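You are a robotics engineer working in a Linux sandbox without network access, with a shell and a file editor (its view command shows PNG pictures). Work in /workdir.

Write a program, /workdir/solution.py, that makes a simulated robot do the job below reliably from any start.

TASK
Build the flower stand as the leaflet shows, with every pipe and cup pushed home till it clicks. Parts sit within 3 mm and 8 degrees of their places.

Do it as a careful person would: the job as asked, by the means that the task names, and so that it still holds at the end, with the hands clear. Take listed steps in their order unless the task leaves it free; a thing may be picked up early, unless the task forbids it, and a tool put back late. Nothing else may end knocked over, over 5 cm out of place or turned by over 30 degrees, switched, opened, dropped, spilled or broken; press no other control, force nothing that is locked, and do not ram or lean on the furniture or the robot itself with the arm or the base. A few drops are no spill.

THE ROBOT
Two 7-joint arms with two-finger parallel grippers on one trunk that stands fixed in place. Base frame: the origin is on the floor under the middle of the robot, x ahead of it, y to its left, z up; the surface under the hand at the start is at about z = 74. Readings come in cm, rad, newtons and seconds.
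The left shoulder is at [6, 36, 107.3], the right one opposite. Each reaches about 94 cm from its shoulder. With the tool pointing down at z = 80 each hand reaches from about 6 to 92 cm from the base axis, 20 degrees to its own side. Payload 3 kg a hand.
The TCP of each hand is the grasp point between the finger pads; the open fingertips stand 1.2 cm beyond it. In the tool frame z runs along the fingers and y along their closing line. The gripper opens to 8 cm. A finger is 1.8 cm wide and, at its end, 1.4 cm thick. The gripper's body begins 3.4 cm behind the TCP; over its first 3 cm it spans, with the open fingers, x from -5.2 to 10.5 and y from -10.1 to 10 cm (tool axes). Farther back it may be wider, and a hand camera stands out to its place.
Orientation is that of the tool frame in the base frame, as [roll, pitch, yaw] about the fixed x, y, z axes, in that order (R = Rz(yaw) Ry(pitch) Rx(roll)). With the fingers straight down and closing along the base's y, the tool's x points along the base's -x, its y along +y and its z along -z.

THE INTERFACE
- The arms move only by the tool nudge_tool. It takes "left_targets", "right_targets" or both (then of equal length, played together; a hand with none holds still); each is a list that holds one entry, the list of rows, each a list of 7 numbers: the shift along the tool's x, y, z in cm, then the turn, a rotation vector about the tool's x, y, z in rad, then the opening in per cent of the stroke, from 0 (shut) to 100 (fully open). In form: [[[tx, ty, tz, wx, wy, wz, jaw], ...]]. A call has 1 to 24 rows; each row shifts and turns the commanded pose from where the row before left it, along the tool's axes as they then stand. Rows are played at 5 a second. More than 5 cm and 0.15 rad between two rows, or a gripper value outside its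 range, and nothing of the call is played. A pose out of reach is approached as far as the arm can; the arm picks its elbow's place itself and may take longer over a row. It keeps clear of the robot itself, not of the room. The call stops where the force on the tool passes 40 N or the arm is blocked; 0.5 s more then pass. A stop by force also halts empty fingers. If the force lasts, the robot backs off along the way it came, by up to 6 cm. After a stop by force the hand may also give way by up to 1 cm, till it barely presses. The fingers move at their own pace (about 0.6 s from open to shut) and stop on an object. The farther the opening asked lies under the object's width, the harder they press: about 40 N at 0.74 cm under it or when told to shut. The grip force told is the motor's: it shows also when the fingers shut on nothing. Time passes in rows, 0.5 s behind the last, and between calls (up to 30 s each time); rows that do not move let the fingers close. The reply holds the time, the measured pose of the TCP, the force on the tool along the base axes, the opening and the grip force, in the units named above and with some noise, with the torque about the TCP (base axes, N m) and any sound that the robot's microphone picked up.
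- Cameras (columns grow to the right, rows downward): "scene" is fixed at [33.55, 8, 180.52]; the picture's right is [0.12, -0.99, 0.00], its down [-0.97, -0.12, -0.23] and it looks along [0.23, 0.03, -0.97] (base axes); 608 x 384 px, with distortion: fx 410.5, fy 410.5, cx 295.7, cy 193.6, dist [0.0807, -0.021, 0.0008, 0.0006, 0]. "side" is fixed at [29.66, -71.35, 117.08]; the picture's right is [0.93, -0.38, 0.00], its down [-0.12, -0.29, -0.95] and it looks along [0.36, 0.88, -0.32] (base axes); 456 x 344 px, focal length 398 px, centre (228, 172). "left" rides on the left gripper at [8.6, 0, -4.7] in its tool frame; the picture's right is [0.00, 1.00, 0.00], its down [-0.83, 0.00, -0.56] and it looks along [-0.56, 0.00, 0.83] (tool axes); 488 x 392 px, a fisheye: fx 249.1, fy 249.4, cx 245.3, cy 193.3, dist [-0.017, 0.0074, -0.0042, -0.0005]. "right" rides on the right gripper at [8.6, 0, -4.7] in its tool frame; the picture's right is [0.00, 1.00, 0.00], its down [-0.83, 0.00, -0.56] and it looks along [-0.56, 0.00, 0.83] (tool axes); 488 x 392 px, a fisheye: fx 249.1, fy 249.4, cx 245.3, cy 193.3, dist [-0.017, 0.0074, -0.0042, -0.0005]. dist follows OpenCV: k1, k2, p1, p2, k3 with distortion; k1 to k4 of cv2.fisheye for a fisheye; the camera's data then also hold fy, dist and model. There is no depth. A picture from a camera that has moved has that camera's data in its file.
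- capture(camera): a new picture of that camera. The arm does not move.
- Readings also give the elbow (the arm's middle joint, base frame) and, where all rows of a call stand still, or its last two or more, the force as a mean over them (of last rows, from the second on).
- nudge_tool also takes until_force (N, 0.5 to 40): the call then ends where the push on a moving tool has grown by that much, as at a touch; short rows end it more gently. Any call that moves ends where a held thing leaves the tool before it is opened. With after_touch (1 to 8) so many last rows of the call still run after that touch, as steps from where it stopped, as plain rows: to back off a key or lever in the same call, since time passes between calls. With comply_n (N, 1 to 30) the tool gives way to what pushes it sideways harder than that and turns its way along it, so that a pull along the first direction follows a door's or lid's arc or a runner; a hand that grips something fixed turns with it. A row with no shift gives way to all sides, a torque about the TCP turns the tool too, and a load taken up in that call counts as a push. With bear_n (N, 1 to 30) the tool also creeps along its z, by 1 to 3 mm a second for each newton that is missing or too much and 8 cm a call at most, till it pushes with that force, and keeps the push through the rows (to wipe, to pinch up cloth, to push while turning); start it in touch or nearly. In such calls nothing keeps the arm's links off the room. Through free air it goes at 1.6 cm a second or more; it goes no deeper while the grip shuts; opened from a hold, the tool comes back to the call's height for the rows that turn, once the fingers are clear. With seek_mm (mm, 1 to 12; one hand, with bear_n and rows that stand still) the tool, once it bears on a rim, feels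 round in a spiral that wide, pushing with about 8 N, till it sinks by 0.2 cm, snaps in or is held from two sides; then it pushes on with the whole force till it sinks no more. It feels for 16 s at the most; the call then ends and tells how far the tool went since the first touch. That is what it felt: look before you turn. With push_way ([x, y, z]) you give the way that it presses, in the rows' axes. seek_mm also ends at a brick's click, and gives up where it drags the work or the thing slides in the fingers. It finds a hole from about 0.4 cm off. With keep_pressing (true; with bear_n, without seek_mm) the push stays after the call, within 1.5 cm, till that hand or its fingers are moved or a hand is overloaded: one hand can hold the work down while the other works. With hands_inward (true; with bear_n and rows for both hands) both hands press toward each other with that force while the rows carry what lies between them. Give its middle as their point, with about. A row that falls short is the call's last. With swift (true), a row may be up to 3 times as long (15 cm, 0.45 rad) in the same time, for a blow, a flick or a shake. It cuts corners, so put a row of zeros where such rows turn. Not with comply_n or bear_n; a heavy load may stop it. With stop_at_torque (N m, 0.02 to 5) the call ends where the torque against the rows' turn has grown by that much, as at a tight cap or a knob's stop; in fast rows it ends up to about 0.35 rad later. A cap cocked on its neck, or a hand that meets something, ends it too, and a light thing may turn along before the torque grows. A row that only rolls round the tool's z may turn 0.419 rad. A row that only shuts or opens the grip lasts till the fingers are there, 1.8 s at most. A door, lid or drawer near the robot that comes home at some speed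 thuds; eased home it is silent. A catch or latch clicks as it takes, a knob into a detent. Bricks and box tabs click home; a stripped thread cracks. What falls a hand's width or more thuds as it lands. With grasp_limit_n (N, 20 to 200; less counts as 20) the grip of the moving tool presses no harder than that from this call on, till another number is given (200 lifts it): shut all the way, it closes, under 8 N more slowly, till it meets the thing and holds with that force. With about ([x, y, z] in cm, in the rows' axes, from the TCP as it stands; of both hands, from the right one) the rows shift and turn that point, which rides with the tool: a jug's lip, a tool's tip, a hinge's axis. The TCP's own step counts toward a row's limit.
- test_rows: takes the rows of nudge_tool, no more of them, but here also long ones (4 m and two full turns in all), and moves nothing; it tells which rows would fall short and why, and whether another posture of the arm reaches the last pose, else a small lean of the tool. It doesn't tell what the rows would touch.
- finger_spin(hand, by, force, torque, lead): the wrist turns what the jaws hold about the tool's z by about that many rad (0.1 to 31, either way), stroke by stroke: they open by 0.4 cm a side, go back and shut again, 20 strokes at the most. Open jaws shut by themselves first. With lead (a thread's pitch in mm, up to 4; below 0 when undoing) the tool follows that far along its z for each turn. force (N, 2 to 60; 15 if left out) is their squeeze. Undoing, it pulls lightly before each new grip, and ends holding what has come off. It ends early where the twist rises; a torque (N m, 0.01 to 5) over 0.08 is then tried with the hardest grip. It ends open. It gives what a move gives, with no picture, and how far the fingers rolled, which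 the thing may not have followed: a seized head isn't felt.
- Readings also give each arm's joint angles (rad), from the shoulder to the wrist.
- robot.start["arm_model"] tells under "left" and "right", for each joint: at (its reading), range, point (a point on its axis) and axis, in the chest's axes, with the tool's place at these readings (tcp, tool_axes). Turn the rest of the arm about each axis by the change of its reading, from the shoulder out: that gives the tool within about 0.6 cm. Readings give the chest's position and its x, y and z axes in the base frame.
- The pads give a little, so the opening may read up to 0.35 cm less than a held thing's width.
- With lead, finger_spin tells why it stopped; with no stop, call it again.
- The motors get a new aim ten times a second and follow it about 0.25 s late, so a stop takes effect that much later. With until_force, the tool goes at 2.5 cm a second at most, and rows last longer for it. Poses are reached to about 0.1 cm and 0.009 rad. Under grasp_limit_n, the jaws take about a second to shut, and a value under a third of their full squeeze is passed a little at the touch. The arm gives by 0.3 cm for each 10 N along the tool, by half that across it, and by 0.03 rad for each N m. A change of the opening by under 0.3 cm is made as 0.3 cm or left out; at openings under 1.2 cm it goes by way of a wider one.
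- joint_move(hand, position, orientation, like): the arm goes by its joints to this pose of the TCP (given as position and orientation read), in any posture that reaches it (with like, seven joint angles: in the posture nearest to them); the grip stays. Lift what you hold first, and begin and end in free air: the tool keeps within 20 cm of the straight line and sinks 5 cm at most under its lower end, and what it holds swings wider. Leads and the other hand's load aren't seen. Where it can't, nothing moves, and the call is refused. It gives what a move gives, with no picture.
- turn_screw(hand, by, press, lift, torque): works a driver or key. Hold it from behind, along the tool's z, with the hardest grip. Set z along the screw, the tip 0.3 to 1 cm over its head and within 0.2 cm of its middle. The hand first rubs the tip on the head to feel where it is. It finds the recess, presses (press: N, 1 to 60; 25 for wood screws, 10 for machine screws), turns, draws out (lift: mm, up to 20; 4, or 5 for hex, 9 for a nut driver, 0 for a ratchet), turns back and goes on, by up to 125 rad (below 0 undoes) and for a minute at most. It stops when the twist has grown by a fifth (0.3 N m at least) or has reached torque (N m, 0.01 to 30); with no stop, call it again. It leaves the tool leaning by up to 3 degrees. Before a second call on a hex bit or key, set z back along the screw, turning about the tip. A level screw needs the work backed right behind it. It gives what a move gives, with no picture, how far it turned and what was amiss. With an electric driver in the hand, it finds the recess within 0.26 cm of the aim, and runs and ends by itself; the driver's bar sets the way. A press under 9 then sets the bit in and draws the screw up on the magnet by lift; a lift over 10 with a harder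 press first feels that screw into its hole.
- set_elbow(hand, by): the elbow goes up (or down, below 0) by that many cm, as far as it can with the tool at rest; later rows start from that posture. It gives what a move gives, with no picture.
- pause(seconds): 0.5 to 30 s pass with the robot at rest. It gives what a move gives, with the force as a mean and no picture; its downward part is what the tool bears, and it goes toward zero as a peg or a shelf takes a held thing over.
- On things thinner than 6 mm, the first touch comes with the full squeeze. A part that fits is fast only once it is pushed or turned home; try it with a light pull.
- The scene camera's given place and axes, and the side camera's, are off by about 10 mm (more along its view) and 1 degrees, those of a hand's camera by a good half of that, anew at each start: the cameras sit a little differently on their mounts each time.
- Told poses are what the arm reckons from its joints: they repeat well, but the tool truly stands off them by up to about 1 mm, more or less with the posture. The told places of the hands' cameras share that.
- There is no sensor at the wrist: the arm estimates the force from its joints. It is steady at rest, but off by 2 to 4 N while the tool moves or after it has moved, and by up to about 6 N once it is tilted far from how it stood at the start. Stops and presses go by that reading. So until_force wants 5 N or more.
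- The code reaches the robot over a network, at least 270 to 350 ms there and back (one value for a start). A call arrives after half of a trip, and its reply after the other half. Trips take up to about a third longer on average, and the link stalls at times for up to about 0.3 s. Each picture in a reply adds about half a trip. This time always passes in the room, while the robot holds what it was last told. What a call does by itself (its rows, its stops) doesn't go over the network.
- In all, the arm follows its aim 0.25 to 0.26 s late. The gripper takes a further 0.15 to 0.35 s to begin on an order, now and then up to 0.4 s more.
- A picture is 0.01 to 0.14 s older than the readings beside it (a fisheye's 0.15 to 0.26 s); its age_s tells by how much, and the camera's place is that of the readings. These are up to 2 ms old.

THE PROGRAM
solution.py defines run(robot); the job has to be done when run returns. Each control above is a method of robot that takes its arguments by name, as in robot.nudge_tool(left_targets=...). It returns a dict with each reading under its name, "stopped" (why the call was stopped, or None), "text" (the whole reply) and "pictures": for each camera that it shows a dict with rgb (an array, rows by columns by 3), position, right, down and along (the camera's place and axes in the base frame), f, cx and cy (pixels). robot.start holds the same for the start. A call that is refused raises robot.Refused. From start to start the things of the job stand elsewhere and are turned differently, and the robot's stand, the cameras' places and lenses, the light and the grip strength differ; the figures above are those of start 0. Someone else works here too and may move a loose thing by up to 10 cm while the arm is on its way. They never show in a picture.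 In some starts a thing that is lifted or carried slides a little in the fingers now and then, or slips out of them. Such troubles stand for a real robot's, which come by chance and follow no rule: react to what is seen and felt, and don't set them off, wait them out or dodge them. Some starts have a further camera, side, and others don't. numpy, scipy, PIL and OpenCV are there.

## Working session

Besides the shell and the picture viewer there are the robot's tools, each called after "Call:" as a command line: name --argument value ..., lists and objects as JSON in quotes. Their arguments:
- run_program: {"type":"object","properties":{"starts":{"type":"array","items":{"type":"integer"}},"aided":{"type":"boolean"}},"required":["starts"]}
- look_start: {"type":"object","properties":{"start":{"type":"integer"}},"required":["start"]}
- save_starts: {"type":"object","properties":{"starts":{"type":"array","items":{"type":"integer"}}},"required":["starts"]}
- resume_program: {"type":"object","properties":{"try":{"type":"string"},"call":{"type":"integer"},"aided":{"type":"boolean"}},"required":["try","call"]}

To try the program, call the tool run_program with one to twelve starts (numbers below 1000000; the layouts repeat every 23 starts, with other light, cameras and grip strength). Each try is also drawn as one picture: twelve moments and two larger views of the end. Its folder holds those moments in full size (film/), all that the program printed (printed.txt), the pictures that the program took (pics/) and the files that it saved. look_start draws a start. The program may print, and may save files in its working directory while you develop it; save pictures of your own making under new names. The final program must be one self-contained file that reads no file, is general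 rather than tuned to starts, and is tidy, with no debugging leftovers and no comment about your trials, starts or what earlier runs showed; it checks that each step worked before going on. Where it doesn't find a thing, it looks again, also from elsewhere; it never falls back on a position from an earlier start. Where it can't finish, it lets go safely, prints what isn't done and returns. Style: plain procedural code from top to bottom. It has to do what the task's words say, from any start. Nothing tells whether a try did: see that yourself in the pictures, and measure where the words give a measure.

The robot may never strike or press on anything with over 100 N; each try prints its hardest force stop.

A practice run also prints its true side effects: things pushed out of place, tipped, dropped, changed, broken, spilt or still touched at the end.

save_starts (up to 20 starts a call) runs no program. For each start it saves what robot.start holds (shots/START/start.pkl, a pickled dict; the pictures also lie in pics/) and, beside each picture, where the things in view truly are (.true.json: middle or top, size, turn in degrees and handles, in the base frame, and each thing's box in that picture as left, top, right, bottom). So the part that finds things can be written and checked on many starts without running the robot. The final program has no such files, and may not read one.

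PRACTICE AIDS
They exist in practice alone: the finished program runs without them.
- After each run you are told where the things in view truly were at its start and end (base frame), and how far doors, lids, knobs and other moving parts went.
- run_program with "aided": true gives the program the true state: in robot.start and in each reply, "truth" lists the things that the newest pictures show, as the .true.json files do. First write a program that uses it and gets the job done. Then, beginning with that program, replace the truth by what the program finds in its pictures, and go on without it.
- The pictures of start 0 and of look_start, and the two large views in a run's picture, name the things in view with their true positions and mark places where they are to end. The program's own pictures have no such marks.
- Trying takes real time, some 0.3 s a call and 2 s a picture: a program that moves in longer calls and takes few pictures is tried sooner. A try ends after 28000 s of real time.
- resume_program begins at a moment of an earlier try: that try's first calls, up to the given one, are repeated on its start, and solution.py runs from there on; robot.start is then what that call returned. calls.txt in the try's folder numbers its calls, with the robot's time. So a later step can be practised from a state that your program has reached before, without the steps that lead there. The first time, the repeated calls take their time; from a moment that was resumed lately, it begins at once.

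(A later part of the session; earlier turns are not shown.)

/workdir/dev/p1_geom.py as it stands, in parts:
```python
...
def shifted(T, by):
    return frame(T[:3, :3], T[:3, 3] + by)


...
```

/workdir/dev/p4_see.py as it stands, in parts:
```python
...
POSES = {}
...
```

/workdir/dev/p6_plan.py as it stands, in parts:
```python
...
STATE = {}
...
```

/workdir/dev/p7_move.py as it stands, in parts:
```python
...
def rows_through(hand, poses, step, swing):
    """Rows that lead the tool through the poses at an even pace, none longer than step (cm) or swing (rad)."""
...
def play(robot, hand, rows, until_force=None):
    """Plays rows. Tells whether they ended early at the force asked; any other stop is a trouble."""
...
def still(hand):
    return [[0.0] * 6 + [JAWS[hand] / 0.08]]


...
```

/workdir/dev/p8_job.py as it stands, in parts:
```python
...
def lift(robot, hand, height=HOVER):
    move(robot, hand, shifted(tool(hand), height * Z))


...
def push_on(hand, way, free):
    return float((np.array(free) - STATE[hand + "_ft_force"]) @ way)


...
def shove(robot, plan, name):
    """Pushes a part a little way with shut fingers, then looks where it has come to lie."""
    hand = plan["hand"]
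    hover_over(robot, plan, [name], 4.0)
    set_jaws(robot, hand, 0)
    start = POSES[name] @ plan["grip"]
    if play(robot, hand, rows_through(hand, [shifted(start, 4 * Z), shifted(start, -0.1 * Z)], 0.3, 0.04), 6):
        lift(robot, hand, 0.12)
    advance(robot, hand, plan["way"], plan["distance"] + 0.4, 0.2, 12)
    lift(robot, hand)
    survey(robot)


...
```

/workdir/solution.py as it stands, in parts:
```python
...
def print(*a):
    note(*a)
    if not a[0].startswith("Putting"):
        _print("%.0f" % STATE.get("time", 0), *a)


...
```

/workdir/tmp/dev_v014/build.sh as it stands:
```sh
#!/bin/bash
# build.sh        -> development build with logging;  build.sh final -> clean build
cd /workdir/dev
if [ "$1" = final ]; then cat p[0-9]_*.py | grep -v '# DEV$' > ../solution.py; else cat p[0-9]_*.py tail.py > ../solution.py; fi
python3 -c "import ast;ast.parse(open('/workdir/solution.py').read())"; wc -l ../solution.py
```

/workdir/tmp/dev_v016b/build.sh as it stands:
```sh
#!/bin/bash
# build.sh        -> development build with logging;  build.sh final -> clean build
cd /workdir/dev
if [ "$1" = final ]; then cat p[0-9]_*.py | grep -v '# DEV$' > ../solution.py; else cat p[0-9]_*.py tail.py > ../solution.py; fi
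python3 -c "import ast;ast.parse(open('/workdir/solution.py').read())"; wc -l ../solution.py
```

View /workdir/tmp/a.png

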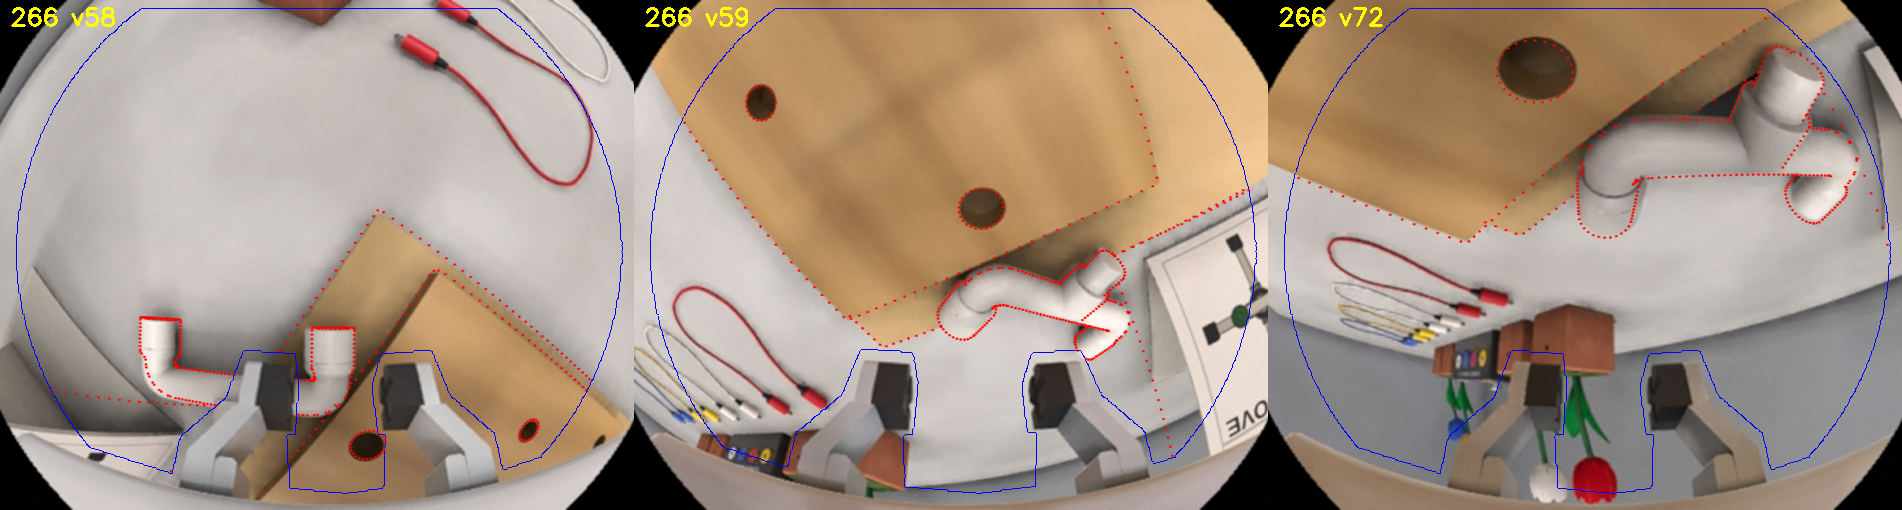

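```bash
cd /workdir; python3 - <<'E'
p='dev/p8_job.py'
s=open(p).read()
old='''    start = POSES[name] @ plan["grip"]
    if play(robot, hand, rows_through(hand, [shifted(start, 4 * Z), shifted(start, -0.1 * Z)], 0.3, 0.04), 6):
        lift(robot, hand, 0.12)
'''
new='''    start, free = POSES[name] @ plan["grip"], STATE[hand + "_ft_force"]
    play(robot, hand, rows_through(hand, [shifted(start, 4 * Z), shifted(start, -0.1 * Z)], 0.3, 0.04) + still(hand), 6)
    lift(robot, hand, 0.15 + 0.03 * max(push_on(hand, -Z, free), 0))
'''
assert old in s
s=s.replace(old,new).replace('"""Pushes a part a little way with shut fingers, then looks where it has come to lie."""','"""Pushes a part a little way with shut fingers, just clear of what is under them, then looks where it has come to lie."""')
open(p,'w').write(s)
E
dev/build.sh final; python3 tmp/unused.py; cat dev/p1_geom.py dev/p3_arm.py dev/p4_see.py | grep -v '# DEV$'
```

```text
1961 ../solution.py
unused top ['run']
table_of UNDEFINED {'columns'}
turned_shape UNDEFINED {'pieces'}
corners UNDEFINED {'sections'}
lines 1962 >140 0 >120 91 max 135
no docstring: []
"""Builds the flower stand in the leaflet's order: four legs into the hub, the upright, the ring over it,
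the fork along a pair of legs, the two risers and the two cups.

The hand cameras survey the table, and every thing is found by fitting its known shape to the edges in their pictures.
Each grip is planned so that the part can go from where it lies straight to its seat. The part and its seat are measured
again from close by, the part is felt in, and it is pushed till it clicks. After any setback the hands are freed, the
table is surveyed anew and the work goes on from what is seen. Lengths are in cm; poses are 4 x 4 matrices.
"""

import itertools
import math

import cv2
import numpy as np
from scipy.spatial import cKDTree
from scipy.spatial.transform import Rotation

cv2.setNumThreads(1)
X, Y, Z = np.eye(3)
HANDS = ("left", "right")
RANDOM = np.random.default_rng(0)


def unit(v):
    return v / np.maximum(np.linalg.norm(v, axis=-1, keepdims=True), 1e-12)


def frame(R=np.eye(3), p=(0, 0, 0)):
    T = np.eye(4)
    T[:3, :3], T[:3, 3] = R, p
    return T


def turn(axis, degrees):
    return Rotation.from_rotvec(np.asarray(axis, float) * math.radians(degrees)).as_matrix()


def down(yaw, pitch=0):
    return turn(Z, yaw) @ np.diag([-1.0, 1.0, -1.0]) @ turn(Y, pitch)


def rotvec(R):
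    return Rotation.from_matrix(R).as_rotvec()


def twist(v):
    return frame(Rotation.from_rotvec(v[3:]).as_matrix(), v[:3])


def inverse(T):
    return frame(T[:3, :3].T, -T[:3, :3].T @ T[:3, 3])


def carry(T, points):
    return np.asarray(points, float) @ T[:3, :3].T + T[:3, 3]


def shifted(T, by):
    return frame(T[:3, :3], T[:3, 3] + by)


def align(a, b):
    """The smallest rotation that takes direction a to direction b."""
    axis = np.cross(a, b)
    return Rotation.from_rotvec(unit(axis) * math.atan2(np.linalg.norm(axis), np.dot(a, b))).as_matrix()


def angle(a, b):
    return math.degrees(math.atan2(np.linalg.norm(np.cross(a, b)), np.dot(a, b)))


def near(a, b, distance, degrees):
    return math.dist(a[:3, 3], b[:3, 3]) < distance and np.linalg.norm(rotvec(a[:3, :3].T @ b[:3, :3])) < math.radians(degrees)


def turned_about(point, R):
    return frame(R, point - R @ point)


# ---------------------------------------------------------------- arm kinematics

ARMS = {}


def read_arms(start):
    chest = frame(np.array(start["chest axes"]).T, start["chest position"])
    for hand, model in start["arm_model"].items():
        axes = unit(np.array(model["axis"]) @ chest[:3, :3].T)
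        tool_axes = Rotation.from_matrix(chest[:3, :3] @ np.array(model["tool_axes"]).T).as_matrix()
        ARMS[hand] = dict(at=np.array(model["at"]), range=np.array(model["range"]), axes=axes,
                          cross=np.array([np.cross(np.eye(3), a) for a in axes]),
                          points=carry(chest, model["point"]), tool=frame(tool_axes, carry(chest, model["tcp"])))


def tool_pose(readings, hand):
    return frame(Rotation.from_euler("xyz", readings[hand + "_orientation"]).as_matrix(), readings[hand + "_position"])


def corners(*sections):
    """The corners of a block whose sections are given as (z, x from, x to, y from, y to)."""
    return np.array([(x, y, s[0]) for s in sections for x in s[1:3] for y in s[3:5]], float)


def gripper_blocks(width):
    """The gripper as convex blocks in the tool frame."""
    finger = [corners((1.22, -0.88, 0.88, 0, 1.42), (-0.5, -0.9, 0.9, 0, 1.65)),
              corners((-0.5, -0.9, 0.9, 0.3, 1.65), (-2.0, -1.05, 1.05, 0.6, 2.62), (-3.4, -1.05, 1.05, 0, 2.62))]
    body = [corners((-3.4, -1.9, 1.9, y, y + 3.4), (-7, -2.7, 2.7, y, y + 3.4)) for y in np.arange(-10.2, 10, 3.4)]
    return [(block + Y * width / 2) * [1, side, 1] for side in (1, -1) for block in finger] + body


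def forward(hand, q):
    """For rows of joint angles: the tool's poses, a point on each joint's axis, and the axes."""
    arm = ARMS[hand]
    R, t = np.tile(np.eye(3), (len(q), 1, 1)), np.zeros((len(q), 3))
    points, axes = [], []
    for i, K in enumerate(arm["cross"]):
        points.append(R @ arm["points"][i] + t)
        axes.append(R @ arm["axes"][i])
        d = (q[:, i] - arm["at"][i])[:, None, None]
        R = R @ (np.eye(3) + np.sin(d) * K + (1 - np.cos(d)) * (K @ K))
        t = points[-1] - R @ arm["points"][i]
    T = np.tile(np.eye(4), (len(q), 1, 1))
    T[:, :3, :3], T[:, :3, 3] = R, t
    return T @ arm["tool"], np.stack(points, 1), np.stack(axes, 1)


def joint_room(hand, q):
    low, high = ARMS[hand]["range"].T
    return np.minimum(q - low, high - q).min(-1)


def solve_joints(hand, goals, seed=None):
    """Joint angles for many tool poses, and which of the poses they reach. With a seed the posture stays near it."""
    arm = ARMS[hand]
    low, high = arm["range"].T
    if seed is None:
        q = np.tile([0, 0.6, 0, 1.5, 0, 0.9, 0], (len(goals), 1)).astype(float)
        out = goals[:, :3, 3] - 15 * goals[:, :3, 2] - arm["points"][0]
        q[:, 0] = np.arctan2(out[:, 1], out[:, 0]) * arm["axes"][0, 2]
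        T, _, axes = forward(hand, q)
        rest = Rotation.from_matrix(T[:, :3, :3].transpose(0, 2, 1) @ goals[:, :3, :3]).as_quat()
        q[:, 6] = 2 * np.arctan2(rest[:, 2], rest[:, 3]) * np.sign((axes[:, 6] * T[:, :3, 2]).sum(1))
    else:
        q = np.array(np.broadcast_to(seed, (len(goals), 7)), float)
    rounds = 30 if seed is None else 12
    for n in range(rounds + 1):
        if seed is None and n < 15:
            middle = (low[6] + high[6]) / 2
            q[:, 6] = (q[:, 6] - middle + math.pi) % (2 * math.pi) - math.pi + middle
        T, points, axes = forward(hand, q)
        miss = np.hstack([goals[:, :3, 3] - T[:, :3, 3],
                          20 * Rotation.from_matrix(goals[:, :3, :3] @ T[:, :3, :3].transpose(0, 2, 1), ).as_rotvec()])
        if n == rounds:
            return q, (np.linalg.norm(miss, axis=1) < 0.1) & (joint_room(hand, q) > 0.03)
        J = np.concatenate([np.cross(axes, T[:, None, :3, 3] - points), 20 * axes], 2).transpose(0, 2, 1)
        wish = np.maximum(low + 0.45 - q, 0) - np.maximum(q - high + 0.45, 0)
        if seed is None:
            wish -= q * [0, 0, 0.25, 0, 0.1, 0, 0]
        wish *= 0.6 * (n < rounds - 4)
        miss -= (J @ wish[:, :, None])[:, :, 0]
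        step = wish + (J.transpose(0, 2, 1) @ np.linalg.solve(J @ J.transpose(0, 2, 1) + 0.5 * np.eye(6), miss[:, :, None]))[:, :, 0]
        q += step / np.maximum(1, np.abs(step).max(1, keepdims=True) / 0.4)
        q[:, :6] = np.clip(q[:, :6], low[:6], high[:6])
        q[:, 3] = np.maximum(q[:, 3], 0.52)


# ---------------------------------------------------------------- pictures, and fitting shapes to their edges

NOMINAL_MOUNT = frame(np.column_stack([Y, (-0.828, 0, -0.561), (-0.561, 0, 0.828)]), (8.6, 0, -4.72))
MOUNTS = {hand: NOMINAL_MOUNT.copy() for hand in HANDS}
POSES = {}
HELD = {}
FIXED = [1e-4] * 6
ROLLED = [frame(p=r * way) for r in (0.9, 2.0) for way in around(r, 1)]
SLID = [frame(turn(Y, pitch), (x, 0, z)) for pitch in (0, 12, -12, 25, -25)
        for x, z in ((0, 0), (0.7, 0), (-0.7, 0), (0, 0.7), (0, -0.7))][1:]


def pose_in(view, name):
    """POSES holds a thing's pose in the base frame, or in the tool frame while a hand holds it."""
    return view["tools"][HELD[name]] @ POSES[name] if name in HELD else POSES[name]


def camera_of(view):
    return view["tools"][view["hand"]] @ MOUNTS[view["hand"]]


def project(view, points):
    local, lens = carry(inverse(camera_of(view)), points), view["lens"]
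    r = np.hypot(local[..., 0], local[..., 1]) + 1e-9
    t = np.minimum(np.arctan2(r, local[..., 2]), 1.5)
    k, tt = lens["dist"], t * t
    s = t * (1 + tt * (k[0] + tt * (k[1] + tt * (k[2] + tt * k[3])))) / r
    return np.stack([lens["cx"] + lens["f"] * s * local[..., 0], lens["cy"] + lens["fy"] * s * local[..., 1]], -1).astype(np.float32)


def sample(image, pixels, how=cv2.INTER_LINEAR):
    values = cv2.remap(image, np.atleast_2d(pixels[..., 0]), np.atleast_2d(pixels[..., 1]), how)
    return values.reshape(pixels.shape[:-1] + image.shape[2:])


def free_range(view):
    """For each pixel, how far the camera sees before a gripper or the rim of the lens is in the way."""
    rows, columns = np.indices(view["image"].shape[:2])
    inside = (np.hypot(columns - view["lens"]["cx"], rows - view["lens"]["cy"]) < 236) & (rows > 3) & (rows < rows.max() - 3)
    free, eye = np.where(inside, 1e3, 0).astype(np.float32), camera_of(view)[:3, 3]
    for hand in HANDS:
        for block in gripper_blocks(view["widths"][hand]):
            block = carry(view["tools"][hand], block)
            if angle(block.mean(0) - eye, camera_of(view)[:3, 2]) < 80:
                patch = cv2.fillConvexPoly(np.zeros(free.shape, np.uint8), cv2.convexHull(np.int32(project(view, block))), 1)
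                free[patch > 0] = np.minimum(free[patch > 0], np.linalg.norm(block - eye, axis=1).min())
    return cv2.erode(free, np.ones((7, 7)))


def outline(shape, eye):
    """Points and outward normals of the edges that a shape shows to an eye, in the shape's own frame."""
    centre, axis, r, rise, spread = np.split(shape["flanks"], [3, 6, 7, 8], axis=1)
    height = ((eye - centre) * axis).sum(1, keepdims=True)
    aside = eye - centre - height * axis
    cos = (spread * r - rise * height) / (spread * np.linalg.norm(aside, axis=1, keepdims=True) + 1e-9)
    seen, points, normals = np.abs(cos[:, 0]) < 1, [], []
    for sign in (1, -1):
        out = cos * unit(aside) + sign * np.sqrt(np.maximum(1 - cos ** 2, 0)) * np.cross(axis, unit(aside))
        points.append((centre + r * out)[seen])
        normals.append((rise * axis + spread * out)[seen])
    spot, along, face, beyond, always = np.split(shape["creases"], [3, 6, 9, 12], axis=1)
    shown = [((eye - spot) * n).sum(1) > 0 for n in (face, beyond)]
    seen = np.where(always[:, 0] > 0, shown[0], shown[0] != shown[1])
    across = unit(np.cross(along, eye - spot))
    across *= np.where((across * np.where(always > 0, beyond, face + beyond)).sum(1, keepdims=True) < 0, -1, 1)
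    return np.vstack(points + [spot[seen]]), np.vstack(normals + [across[seen]])


def hidden(shape, points, eye):
    """Which points a shape hides from an eye, all in the shape's own frame."""
    if "half" in shape:
        ends = (np.array([-1, 1])[:, None, None] * (shape["half"] - 0.15) - points) / (eye - points + 1e-9)
        return np.maximum(ends.min(0).max(1), 0) < np.minimum(ends.max(0).min(1), 1)
    ray, middle = unit(eye - points), shape["low"] + VOXEL / 2 * np.array(shape["solid"].shape)
    radius, nearest = np.linalg.norm(middle - shape["low"]), ((middle - points) * ray).sum(1)
    hit = np.linalg.norm(points + np.maximum(nearest, 0)[:, None] * ray - middle, axis=1) < radius
    steps = np.maximum(nearest[hit, None] - radius, 0) + np.arange(0, 2 * radius, 0.15)
    steps = np.minimum(steps, np.linalg.norm(eye - points[hit], axis=1, keepdims=True))
    cells = np.int32((points[hit, None] + steps[..., None] * ray[hit, None] - shape["low"]) / VOXEL + 0.5)
    hit[hit] = shape["solid"].ravel()[np.ravel_multi_index(np.moveaxis(cells, -1, 0), shape["solid"].shape, mode="clip")].any(1)
    return hit


def visible_edges(view, name, screens=POSES):
    """The part of a thing's outline that neither the grippers nor the screens cover in a view."""
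    eye, T = camera_of(view)[:3, 3], pose_in(view, name)
    points, normals = outline(shape_of(name), carry(inverse(T), eye))
    if name.startswith("fingers"):
        seen = np.full(len(points), HELD[name] == view["hand"])
    else:
        spots = carry(T, points)
        seen = sample(view["free"], project(view, spots), cv2.INTER_NEAREST) > np.linalg.norm(spots - eye, axis=1)
        for screen in screens:
            if seen.any() and not screen.startswith("fingers"):
                back = inverse(pose_in(view, screen))
                seen[seen] = ~hidden(shape_of(screen), carry(back, spots[seen]), carry(back, eye))
    return points[seen], normals[seen]


def find_edges(view, points, normals, reach):
    """How many pixels out along its normal each edge lies in the picture, how clear it is, and a pixel's size there."""
    pixel = np.linalg.norm(points - camera_of(view)[:3, 3], axis=1) / view["lens"]["f"]
    offsets = np.arange(-reach - 1.5, reach + 1.6, 0.5)
    start = project(view, points)
    way = project(view, points + normals * pixel[:, None]) - start
    profile = sample(view["image"], np.float32(start[:, None] + offsets[:, None] * way[:, None]), cv2.INTER_CUBIC)
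    slope = np.linalg.norm(profile[:, 4:] - profile[:, :-4], axis=2) / view["grain"]
    before, here, after, offsets = slope[:, :-2], slope[:, 1:-1], slope[:, 2:], offsets[3:-3]
    worth = np.sqrt(here) * (here >= before) * (here >= after) * np.exp(-0.7 * (offsets / reach) ** 2)
    best = np.arange(len(points)), worth.argmax(1)
    shift = 0.25 * (before - after)[best] / np.minimum((before - 2 * here + after)[best], -1e-6)
    spot, tangent = start + offsets[best[1], None] * way, way[:, ::-1] * [1, -1]
    ends = sample(view["image"], np.float32([spot + 1.5 * tangent, spot - 1.5 * tangent]))
    crossing = np.maximum(((ends[0] - ends[1]) ** 2).sum(1) / view["grain"] ** 2 - 3, 0)
    clear = (worth[best] > 0) * here[best] ** 2 / (here[best] ** 2 + 9 + 2 * crossing)
    return offsets[best[1]] + np.clip(shift, -0.25, 0.25), clear, pixel


def fit(bodies, views, reaches, mount=FIXED):
    """Moves rigid bodies, each given as (names, spread of shift in cm and turn in degrees), onto the pictures' edges."""
    spreads = [spread for _, spread in bodies] + [mount] * len(HANDS)
    prior = (np.array(spreads) * ([1] * 3 + [math.pi / 180] * 3)).ravel() ** -2.0
    moved, edges = np.zeros(len(prior)), {}
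    for n, reach in enumerate(reaches):
        information, pull = np.diag(prior), -prior * moved
        pivots = [carry(POSES[names[0]], middle_of(names[0])) for names, _ in bodies]
        for v, view in enumerate(views):
            camera = camera_of(view)
            for b, (names, _) in enumerate(bodies):
                if n % 4 == 0:
                    edges.update({(v, name): visible_edges(view, name) for name in names})
                local = np.vstack([carry(POSES[name], edges[v, name][0]) for name in names])
                across = np.vstack([edges[v, name][1] @ POSES[name][:3, :3].T for name in names])
                if len(local) == 0:
                    continue
                parent = view["tools"][HELD[names[0]]] if names[0] in HELD else np.eye(4)
                points, normals = carry(parent, local), across @ parent[:3, :3].T
                miss, clear, pixel = find_edges(view, points, normals, reach)
                weight = clear / (1 + (miss / (0.35 * reach)) ** 2) / (1.5 * pixel) ** 2
                J = np.hstack([across, np.cross(local - pivots[b], across), -normals @ camera[:3, :3],
                               -np.cross(points - camera[:3, 3], normals) @ camera[:3, :3]])
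                slots = np.r_[6 * b + np.arange(6), 6 * (len(bodies) + HANDS.index(view["hand"])) + np.arange(6)]
                information[np.ix_(slots, slots)] += J.T @ (J * weight[:, None])
                pull[slots] += J.T @ (weight * miss * pixel)
        step = np.linalg.solve(information, pull)
        moved += step
        step = step.reshape(-1, 6)
        for (names, _), pivot, change in zip(bodies, pivots, step):
            for name in names:
                POSES[name] = frame(p=pivot) @ twist(change) @ frame(p=-pivot) @ POSES[name]
        for hand, change in zip(HANDS, step[len(bodies):]):
            MOUNTS[hand] = MOUNTS[hand] @ twist(change)


def all_round(good, normals):
    """Blends the mean goodness of an outline's points with that of the points that face its weakest direction."""
    weights, mean = np.maximum(normals @ around(1, 0.4).T, 0) ** 4, good.mean(-1, keepdims=True)
    return np.sqrt(mean * (good @ weights + 2 * mean) / (weights.sum(0) + 2)).min(-1)


def support(names, views):
    """How well the pictures bear out a body's outline (0 to 1), and how much of it they show."""
    rows = [np.zeros((0, 4))]
    for view in views:
        for name in names:
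            T = pose_in(view, name)
            points, normals = visible_edges(view, name)
            if len(points):
                normals = normals @ T[:3, :3].T
                miss, clear, pixel = find_edges(view, carry(T, points), normals, 2)
                rows.append(np.column_stack([normals, clear * np.exp(-0.5 * (miss / np.maximum(1, 0.07 / pixel)) ** 2)]))
    rows = np.vstack(rows)
    return float(all_round(rows[:, 3], rows[:, :3])) if len(rows) >= 20 else 0.0, len(rows)


def track(names, views, spread, nudges=()):
    """Fits a body close to where it is believed to be; a freer fit, also from nearby poses, has to suit the pictures better."""
    believed, marks = {name: POSES[name] for name in names}, shape_of(names[0])["skin"][::50]
    fit([(names, 0.15 * np.array(spread))], views, [4, 3, 2, 2])
    best, best_share = {name: POSES[name] for name in names}, support(names, views)[0]
    for n, nudge in enumerate([np.eye(4), *nudges]):
        POSES.update({name: nudge @ believed[name] for name in names})
        fit([(names, spread)], views, [10, 8, 6, 4, 3, 3, 2, 2])
        share, jump = support(names, views)[0], np.linalg.norm(carry(POSES[names[0]] - best[names[0]], marks), axis=1).max()
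        if share > (max(best_share + 0.06, 0.42) if n else best_share + 0.03) + 0.02 * min(jump, 2):
            best, best_share = {name: POSES[name] for name in names}, share
        if best_share > (0.8 if len(names) == 1 else 0.5):
            break
    POSES.update(best)
    return best_share


def make_view(hand, picture, readings):
    image = cv2.GaussianBlur(picture["rgb"].astype(np.float32), (0, 0), 0.6)
    grain = np.median(np.linalg.norm(image[40:250, 82:412] - image[40:250, 80:410], axis=2))
    view = dict(hand=hand, lens=picture, image=image, grain=max(grain, 2.0),
                tools={h: tool_pose(readings, h) for h in HANDS}, widths={h: readings[h + "_gripper_width"] for h in HANDS})
    view["free"] = free_range(view)
    return view
```

```bash
cd /workdir; grep -v '# DEV$' dev/p5_find.py; grep -n -i 'note(\|traceback\|open(\|DEV\|truth\|pickle\|start [0-9]' solution.py
```

```text
# ---------------------------------------------------------------- finding things

COLOURS = ["wood", "white", "grey", "dark", "green"]
CASTS = {}
CELL, LAYER, LAYERS = 0.3, 0.6, 18
TABLE = 74.0
SURE = 0.6
BARE = {}
DOUBTED = []


def seat_camera(hand, views):
    """Finds how the camera sits on its mount, roughly, from where it sees the open fingers."""
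    views = [view for view in views if view["hand"] == hand]
    shade = cv2.GaussianBlur(np.mean([np.log(view["image"].mean(2) + 20) for view in views], 0), (0, 0), 1.5)
    slope = np.dstack([cv2.Sobel(shade, cv2.CV_32F, 1, 0), cv2.Sobel(shade, cv2.CV_32F, 0, 1)])
    view = dict(views[0], tools={hand: np.eye(4)})
    points, normals = (column[::3] for column in outline(SHAPES["fingers"], MOUNTS[hand][:3, 3]))
    way = unit(project(view, points + 0.05 * normals) - project(view, points))
    shifts = np.indices((33, 25, 33)).reshape(3, -1).T * 0.14 - [2.24, 1.68, 2.24]
    scores = [np.tanh(np.abs((sample(slope, project(view, points - part[:, None])) * way).sum(2))).sum(1)
              for part in np.array_split(shifts, 8)]
    MOUNTS[hand] = shifted(MOUNTS[hand], shifts[np.argmax(np.concatenate(scores))])


def in_sight(view, pixels):
    return sample(view["free"], pixels, cv2.INTER_NEAREST) > 100


def ramp(value, zero, one):
    return np.clip((value - zero) / (one - zero), 0, 1)


def warmth_of(image):
    return (image[..., 0] - image[..., 2]) / (image.mean(2) + 10)


def colours_of(view):
    """How much each pixel looks like each of COLOURS, whatever the light."""
    if "colours" not in view:
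        image = view["image"]
        shade = image.mean(2)
        wood = ramp(warmth_of(image) - CASTS[view["hand"]], 0.15, 0.35)
        green = ramp((image[..., 1] - np.maximum(image[..., 0], image[..., 2])) / (shade + 10), 0.08, 0.25)
        light = cv2.medianBlur(np.uint8(shade / (1.25 - 0.25 * wood))[::4, ::4].copy(), 25)
        shade = shade / (cv2.resize(light, shade.shape[::-1]) + 1.0)
        plain = (1 - wood) * (1 - green)
        view["colours"] = np.float32([wood, plain * ramp(shade, 0.7, 1.15), plain * ramp(shade, 0.25, 0.5) * ramp(shade, 1.3, 0.9),
                                      (1 - green) * ramp(shade, 0.8, 0.55), green])
    return view["colours"]


def colour_match(names, views):
    votes = []
    for view, name in itertools.product(views, names):
        for colour, core in shape_of(name)["core"].items():
            pixels = project(view, carry(pose_in(view, name), core[::len(core) // 40 + 1]))
            votes += list(sample(colours_of(view)[COLOURS.index(colour)], pixels)[in_sight(view, pixels)])
    return np.mean(votes) if votes else 0.0


def edge_layers(views, low, high, layers=LAYERS):
    """Level slices through the space over the table, holding the edge directions and colours on which the views agree."""
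    size = np.int32((np.array(high) - low) / CELL / 4) + 1
    grid = (np.moveaxis(np.indices(size), 0, -1) * 4 + 1.5) * CELL + low
    total = np.zeros((layers, 8, *(4 * size)), np.float32)
    for view in views:
        eye, image = camera_of(view)[:3, 3], cv2.GaussianBlur(view["image"], (0, 0), 0.7)
        for layer, sums in enumerate(total):
            points = np.dstack([grid, np.full(size, TABLE + 0.2 + layer * LAYER)])
            pixels = cv2.resize(project(view, points), None, fx=4, fy=4)
            sight = np.linalg.norm(points - eye, axis=2)
            weight = cv2.resize(np.float32(ramp((eye[2] - points[..., 2]) / sight, 0.5, 0.8) * 35 / sight), None, fx=4, fy=4)
            weight *= in_sight(view, pixels)
            flat = sample(image, pixels)
            dx, dy = (cv2.Sobel(flat, cv2.CV_32F, *order, scale=0.25 / view["grain"]) for order in ((0, 1), (1, 0)))
            xx, yy, xy = (cv2.transform(a * b, np.ones((1, 3))) for a, b in ((dx, dx), (dy, dy), (dx, dy)))
            sums[:2] += np.array([xx - yy, 2 * xy]) * (weight / (0.6 * (xx + yy) + 0.6 * cv2.GaussianBlur(xx + yy, (0, 0), 2) + 16))
            sums[2:7] += np.array([sample(plane, pixels) for plane in colours_of(view)]) * weight
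            sums[7] += weight
    total[:, :7] /= total[:, 7:] + 0.15
    return dict(low=np.array(low), layers=total[:, :7])


def guesses(names, inner, rest, period, space, floors):
    """The poses, best first, at which a body in one resting pose matches the slices, on floors at these heights over the table."""
    layers, found, edges, cores = space["layers"], [], [], []
    for name, T in zip(names, rest @ inner):
        shape, eye = shape_of(name), carry(inverse(T), [0.01, 0, 60])
        points, normals = outline(shape, eye)
        normals = normals @ T[:3, :3].T
        edges.append(table_of(carry(T, points) + 0.05 * normals, normals)[~hidden(shape, points, eye)])
        cores += [table_of(carry(T, core[::len(core) // 12 + 1]), [2 + COLOURS.index(c)]) for c, core in shape["core"].items()]
    edges, cores = (rows[rows[:, 2] < LAYER * len(layers) - max(floors) - 0.3] for rows in (np.vstack(edges), np.vstack(cores)))
    lengthwise = np.abs(edges[:, 3]) > np.abs(edges[:, 4])
    groups = [group[np.linspace(0, len(group) - 1, 22).astype(int)] for group in (edges[lengthwise], edges[~lengthwise])]
    for floor in floors:
        best, best_yaw = np.zeros((2, *layers.shape[2:]), np.float32)
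        for yaw in np.arange(0, period, min(10, 45 / np.hypot(edges[:, 0], edges[:, 1]).max())):
            R, sums, terms = turn(Z, yaw), np.zeros((3, *best.shape), np.float32), [(2, p, int(p[3]), 1 / len(cores)) for p in cores]
            for which, group in enumerate(groups):
                for point, twice in zip(group, 2 * (np.arctan2(group[:, 4], group[:, 3]) + math.radians(yaw))):
                    terms += [(which, point, 0, math.cos(twice) / len(group)), (which, point, 1, math.sin(twice) / len(group))]
            for which, point, channel, weight in terms:
                x, y, z = (round(v) for v in (R @ point[:3] + Z * (floor - 0.2)) / [CELL, CELL, LAYER])
                into = sums[which, max(-x, 0):best.shape[0] - max(x, 0), max(-y, 0):best.shape[1] - max(y, 0)]
                cv2.scaleAdd(layers[max(z, 0), channel, max(x, 0):, max(y, 0):][:into.shape[0], :into.shape[1]], weight, into, into)
            score = np.sqrt(np.maximum(sums[0], 0) * np.maximum(sums[1], 0)) * (0.1 + sums[2])
            best_yaw[score > best] = yaw
            best = np.maximum(best, score)
        for x, y in np.argwhere((best == cv2.dilate(best, np.ones((7, 7)))) & (best > 0.2 * best.max())):
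            spot = [*(space["low"] + CELL * np.array([x, y])), TABLE + floor]
            found.append((best[x, y], frame(turn(Z, best_yaw[x, y]), spot) @ rest))
    return sorted(found, key=lambda guess: -guess[0])


def slab_gap(points, slabs=FIXTURES, holes=False):
    """How far points are from the table and the slabs on it; below zero inside them."""
    gap = points[..., 2] - TABLE
    for name in slabs:
        if name in POSES:
            local = carry(inverse(POSES[name]), points)
            out = np.concatenate([np.abs(local[..., :2]), local[..., 2:]], -1) - SHAPES[name]["half"]
            distance = np.linalg.norm(np.maximum(out, 0), axis=-1) + np.minimum(out.max(-1), 0)
            for x, y, r in SHAPES[name]["holes"] if holes else []:
                distance[np.linalg.norm(local[..., :2] - [x, y], axis=-1) < r + 0.5] = np.inf
            gap = np.minimum(gap, distance)
    return gap


def skin_of(names):
    return np.vstack([carry(POSES[name], shape_of(name)["skin"]) for name in names])


def floor_gaps(names):
    return slab_gap(skin_of(names), [name for name in ("board", "block") if name not in names], True)


def bearing_gap(names):
    """How far a body is from resting in balance on the table, a slab or other parts; below zero if it is sunk into a floor."""
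    skin, gaps = skin_of(names), floor_gaps(names)
    others = [name for name in PARTS if name in POSES and name not in names and name not in HELD]
    if gaps.min() < -0.4 or names[0] in FIXTURES:
        return gaps.min()
    if others:
        gaps = np.minimum(gaps, cKDTree(skin_of(others)[::2]).query(skin, distance_upper_bound=2)[0])
    sides = (skin - skin.mean(0)) @ around(1, 1).T > -1.5
    return np.where(sides, gaps[:, None], np.inf).min(0).max()


def overlaps(names):
    own, others = ([carry(POSES[name], core[::9]) for name in group for core in shape_of(name)["core"].values()]
                   for group in (names, [name for name in PARTS if name in POSES and name not in names]))
    if names[0] not in PARTS or not others:
        return False
    return (cKDTree(np.vstack(others)).query(np.vstack(own), distance_upper_bound=0.7)[0] < 0.7).mean() > 0.05


def worth_of(names, views):
    """How believable it is that a body lies at its pose: by its outline, its colour, and by resting in plain sight."""
    share, length = support(names, views)
    whole = sum(len(visible_edges(view, name, names)[0]) for view in views for name in names)
    gap, middle = bearing_gap(names), carry(POSES[names[0]], middle_of(names[0]))
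    apart = ramp(min(gap, slab_gap(skin_of(names), ["leaflet"]).min()), -1.0, -0.4) * (not overlaps(names))
    shown = ramp(length / (whole + 1), 0.1, 0.6) * ramp(length, 20, 320) ** 0.5
    doubts = sum(kind == kind_of(names[0]) and math.dist(spot, middle) < 2.5 for kind, spot in DOUBTED)
    return share * (0.5 + 0.5 * colour_match(names, views)) * shown * apart * (0.6 + 0.4 * ramp(gap, 1.3, 0.5)) * 0.8 ** doubts


def best_views(names, views, count=5):
    """The views that show a body most, and from nearest."""
    marks = skin_of(names)[::40]
    sizes = np.array([in_sight(view, project(view, marks)).mean() / math.dist(marks.mean(0), camera_of(view)[:3, 3])
                      for view in views])
    return [views[i] for i in np.argsort(-sizes)[:count] if sizes[i] > 0]


def edge_match(name, views, twists):
    """A quick measure of how well a part's outline falls on the pictures' edges, for each of many twists about its middle."""
    pose, middle, turns = POSES[name], carry(POSES[name], middle_of(name)), Rotation.from_rotvec(-twists[:, 3:]).as_matrix()
    good, ways = [np.zeros((len(twists), 1))], [Z[None]]
    for view in views:
        points, normals = (column[::3] for column in visible_edges(view, name))
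        if len(points):
            ways.append(normals @ pose[:3, :3].T)
            points = (carry(pose, points) - middle) @ turns + middle + twists[:, None, :3]
            pixels = project(view, points)
            out = 1.5 * unit(project(view, points + 0.1 * ways[-1] @ turns) - pixels)
            across, along = (((sample(view["image"], pixels + step) - sample(view["image"], pixels - step)) ** 2).sum(2)
                             for step in (out, out[..., ::-1] * np.float32([1, -1])))
            good.append(across / (across + 4 * along + 20 * view["grain"] ** 2))
    return all_round(np.hstack(good), np.vstack(ways))


def look_alikes(name, views, count):
    """Of many moves that slide a part, tip it or turn it end for end, those that suit the pictures best."""
    start, middle, moves = POSES[name], carry(POSES[name], middle_of(name)), []
    for half_turn in (np.eye(4), turned_about(middle, turn(start[:3, 2] if name == "fork" else Z, 180))):
        POSES[name], best = half_turn @ start, np.zeros((40, 6))
        for scale in (1, 0.3):
            twists = best.repeat(30, 0) + scale * RANDOM.normal(0, [0.7, 0.7, 0.4, 0.13, 0.13, 0.2], (1200, 6))
            twists[:, :2] += scale * RANDOM.normal(0, 0.8, (1200, 1)) * start[:2, 2]
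            best = twists[np.argsort(-edge_match(name, views, twists))[:40]]
        moves += [frame(p=middle) @ twist(change) @ frame(p=-middle) @ half_turn for change in best[:count // 2]]
    POSES[name] = start
    return moves


def locate(names, views, space, floors, hunches=(), tries=10):
    """Searches the slices and the hunches for a rigid body and leaves it at its most believable pose. Tells how believable that is."""
    name, found = names[0], [(0, np.eye(4))]
    inner = np.array([inverse(POSES[name]) @ POSES[part] for part in names] if len(names) > 1 else [np.eye(4)])
    single = name in PARTS and len(names) == 1
    rests = [(resting(name, lean, roll), period if len(names) == 1 else 360) for lean, roll, period in RESTS[kind_of(name)]]
    if len(names) > len(LEGS):
        rests = [(frame(turn(Z, -45) @ POSES[name][:3, :3], rests[0][0][:3, 3]), 90)]

    def weigh(pose):
        POSES.update(zip(names, pose @ inner))
        close = best_views(names, views)
        if single:
            fit([(names, [1, 1, 0.4, 8, 8, 15])], close, [5, 4, 3, 3, 2, 2, 2, 2])
        else:
            fit([(names, [1, 1, 0.2, 0.2, 0.2, 5])], close, [8, 6, 5, 4, 3, 2])
        found.append((worth_of(names, close), POSES[name]))
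        found.sort(key=lambda entry: -entry[0])

    def search(rest, period, count):
        tried = []
        for _, pose in guesses(names, inner, rest, period, space, floors)[:150]:
            POSES.update(zip(names, pose @ inner))
            marks = skin_of(names)[::40]
            if not any(np.abs(marks - past).max() < 0.9 for past in tried) and -1.1 < bearing_gap(names) < 1.8 and not overlaps(names):
                tried.append(marks)
                weigh(pose)
            if len(tried) > count:
                break

    for rest, period in rests:
        search(rest, period, tries / len(rests))
    for pose in hunches:
        if found[0][0] < SURE:
            weigh(pose)
    for lean, roll in LEANS[kind_of(name)] if single else []:
        if found[0][0] < SURE:
            search(resting(name, lean, roll), 360, 4)
    for n, rank in enumerate((0, 1, 2, 3, 4, 0) if single else []):
        places = [pose for i, (_, pose) in enumerate(found)
                  if all(np.linalg.norm(carry(pose - past, middle_of(name))) > 2.5 for _, past in found[:i])]
        POSES[name] = pose = places[min(rank, len(places) - 1)]
        for change in look_alikes(name, best_views(names, views), 6) if found[0][0] < SURE or n == 0 else []:
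            weigh(change @ pose)
    POSES.update(zip(names, found[0][1] @ inner))
    return found[0][0]


def calibrate(views, names, reaches):
    """Fits the cameras' mounts together with the open fingers and the things named."""
    fingers = {"fingers %d" % (i + 1): hand for i, hand in enumerate(HANDS)}
    HELD.update(fingers)
    POSES.update({name: np.eye(4) for name in fingers})
    fit([([name], FIXED) for name in fingers]
        + [([name], [1, 1, 1, 0.1, 0.1, 3] if name in FIXTURES else [1, 1, 1, 8, 8, 8]) for name in names],
        views, reaches, [1, 1, 1, 1.5, 1.5, 1.5])
    for name in fingers:
        del HELD[name], POSES[name]
    for view in views:
        view["free"] = free_range(view)


def find_board(views):
    """Seats the cameras, notes their colour casts and finds the board, with its x axis away from the robot."""
    for hand in HANDS:
        seat_camera(hand, views)
    calibrate(views, [], [4, 3, 2, 2])
    for hand in HANDS:
        CASTS[hand] = min(np.percentile(warmth_of(v["image"])[v["free"] > 100], 25) for v in views if v["hand"] == hand)
    found = locate(["board"], views, edge_layers(views, (20, -75), (115, 75), 3), [0.0], tries=3) > 0.03
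    if POSES["board"][0, 0] < 0:
        POSES["board"] = POSES["board"] @ frame(turn(Z, 180))
    return found


def stereo_points(views):
    """Points in the room at which features of two views meet."""
    features, points = [], [np.zeros((0, 3))]
    for view in views:
        lens = view["lens"]
        spots, looks = cv2.SIFT_create(contrastThreshold=0.02).detectAndCompute(lens["rgb"], np.uint8(view["free"] > 100))
        if len(spots) > 10:
            K = np.array([[lens["f"], 0, lens["cx"]], [0, lens["fy"], lens["cy"]], [0, 0, 1]])
            flat = cv2.fisheye.undistortPoints(np.float64([[spot.pt] for spot in spots]), K, np.float64(lens["dist"]))[:, 0]
            features.append((camera_of(view)[:3, 3], unit(table_of(flat, [1])) @ camera_of(view)[:3, :3].T, looks))
    for (a, rays_a, looks_a), (b, rays_b, looks_b) in itertools.combinations(features, 2):
        matches = cv2.BFMatcher().knnMatch(looks_a, looks_b, 2)
        pairs = [(match.queryIdx, match.trainIdx) for match, rival in matches if match.distance < 0.75 * rival.distance]
        if pairs and 8 < math.dist(a, b) < 45:
            u, w = rays_a[np.array(pairs)[:, 0]], rays_b[np.array(pairs)[:, 1]]
            across, sine = unit(np.cross(u, w)), np.linalg.norm(np.cross(u, w), axis=1) + 1e-9
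            depth = (np.cross(b - a, w) * across).sum(1) / sine
            points.append((a + depth[:, None] * u)[(np.abs(across @ (b - a)) < 0.3) & (depth > 10) & (depth < 80) & (sine > 0.14)])
    return np.vstack(points)


def find_leaflet(views):
    """Finds the leaflet as the steep plane that holds most features, so that the arms can keep off it."""
    points = stereo_points(views)
    points, sheet = points[slab_gap(points) > 2.5], []
    for a, b, c in RANDOM.choice(points, (500, 3)) if len(points) else []:
        normal = unit(np.cross(b - a, c - a))
        inliers = points[np.abs((points - a) @ normal) < 0.5]
        if 0.2 < abs(normal[2]) < 0.85 and len(inliers) > len(sheet):
            sheet = inliers
    if len(sheet) > 30:
        middle = sheet.mean(0)
        normal = np.linalg.svd(sheet - middle, full_matrices=False)[2][2]
        normal *= np.sign(normal[2])
        side = unit(np.cross(normal, Z))
        up = np.cross(side, normal)
        middle += side * np.percentile((sheet - middle) @ side, [1.5, 98.5]).mean() + up * (17 - (middle[2] - TABLE) / up[2])
        POSES["leaflet"] = frame(np.column_stack([up, side, normal]), middle - 0.4 * normal)


def find_bare_table(views):
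    """Maps, for the table beside the board, how far each spot is from any edge, mark or thing."""
    low = POSES["board"][:2, 3] - [35, 75]
    grid = np.dstack([np.moveaxis(np.indices((140, 300)), 0, -1) * 0.5 + low, np.full((140, 300), TABLE)])
    rough, seen = np.zeros((2, *grid.shape[:2]))
    for view in views:
        pixels = project(view, grid)
        weight = in_sight(view, pixels) * ramp(unit(camera_of(view)[:3, 3] - grid)[..., 2], 0.5, 0.8)
        flat = np.log(sample(cv2.GaussianBlur(view["image"], (0, 0), 0.8), pixels) + 25)
        rough += weight * np.linalg.norm(np.dstack([cv2.Sobel(flat, -1, 1, 0), cv2.Sobel(flat, -1, 0, 1)]), axis=2) / 8
        seen += weight
    beside = slab_gap(grid + 0.01 * Z - Z * TABLE + Z * POSES["board"][2, 3], ["board"]) > 0
    smooth = np.uint8((rough < 0.035 * seen) & (seen > 0.7) & beside)
    labels = cv2.connectedComponents(smooth, connectivity=4)[1]
    touching = np.unique(labels[(cv2.dilate(np.uint8(~beside), np.ones((11, 11))) > 0) & (smooth > 0)])
    BARE.update(low=low, room=0.5 * cv2.distanceTransform(np.uint8(np.isin(labels, touching)), cv2.DIST_L2, 5))


def find_rest(views):
    """The notched rest is mostly hidden; it lies across under the legs."""
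    under = np.median([carry(POSES[leg], 2.5 * Z) for leg in LEGS if leg in POSES], 0)
    POSES["rest"] = frame(POSES["board"][:3, :3], [*under[:2], TABLE + 1.65])
    fit([(["rest"], [1, 1, 0.1, 0.1, 0.1, 2])], views, [6, 5, 4, 3, 2])
```

```bash
cd /workdir; sed -i 's/transpose(0, 2, 1), )\.as_rotvec/transpose(0, 2, 1)).as_rotvec/' dev/p3_arm.py; grep -n ', )' dev/p*.py; dev/build.sh final; cp solution.py tmp/final_v020.py; python3 -c "import solution; print('ok')"; rm -rf __pycache__; df -h /workdir | tail -1
```

```text
1961 ../solution.py
ok
/dev/vda        252G  6.8G   75G   9% /
```

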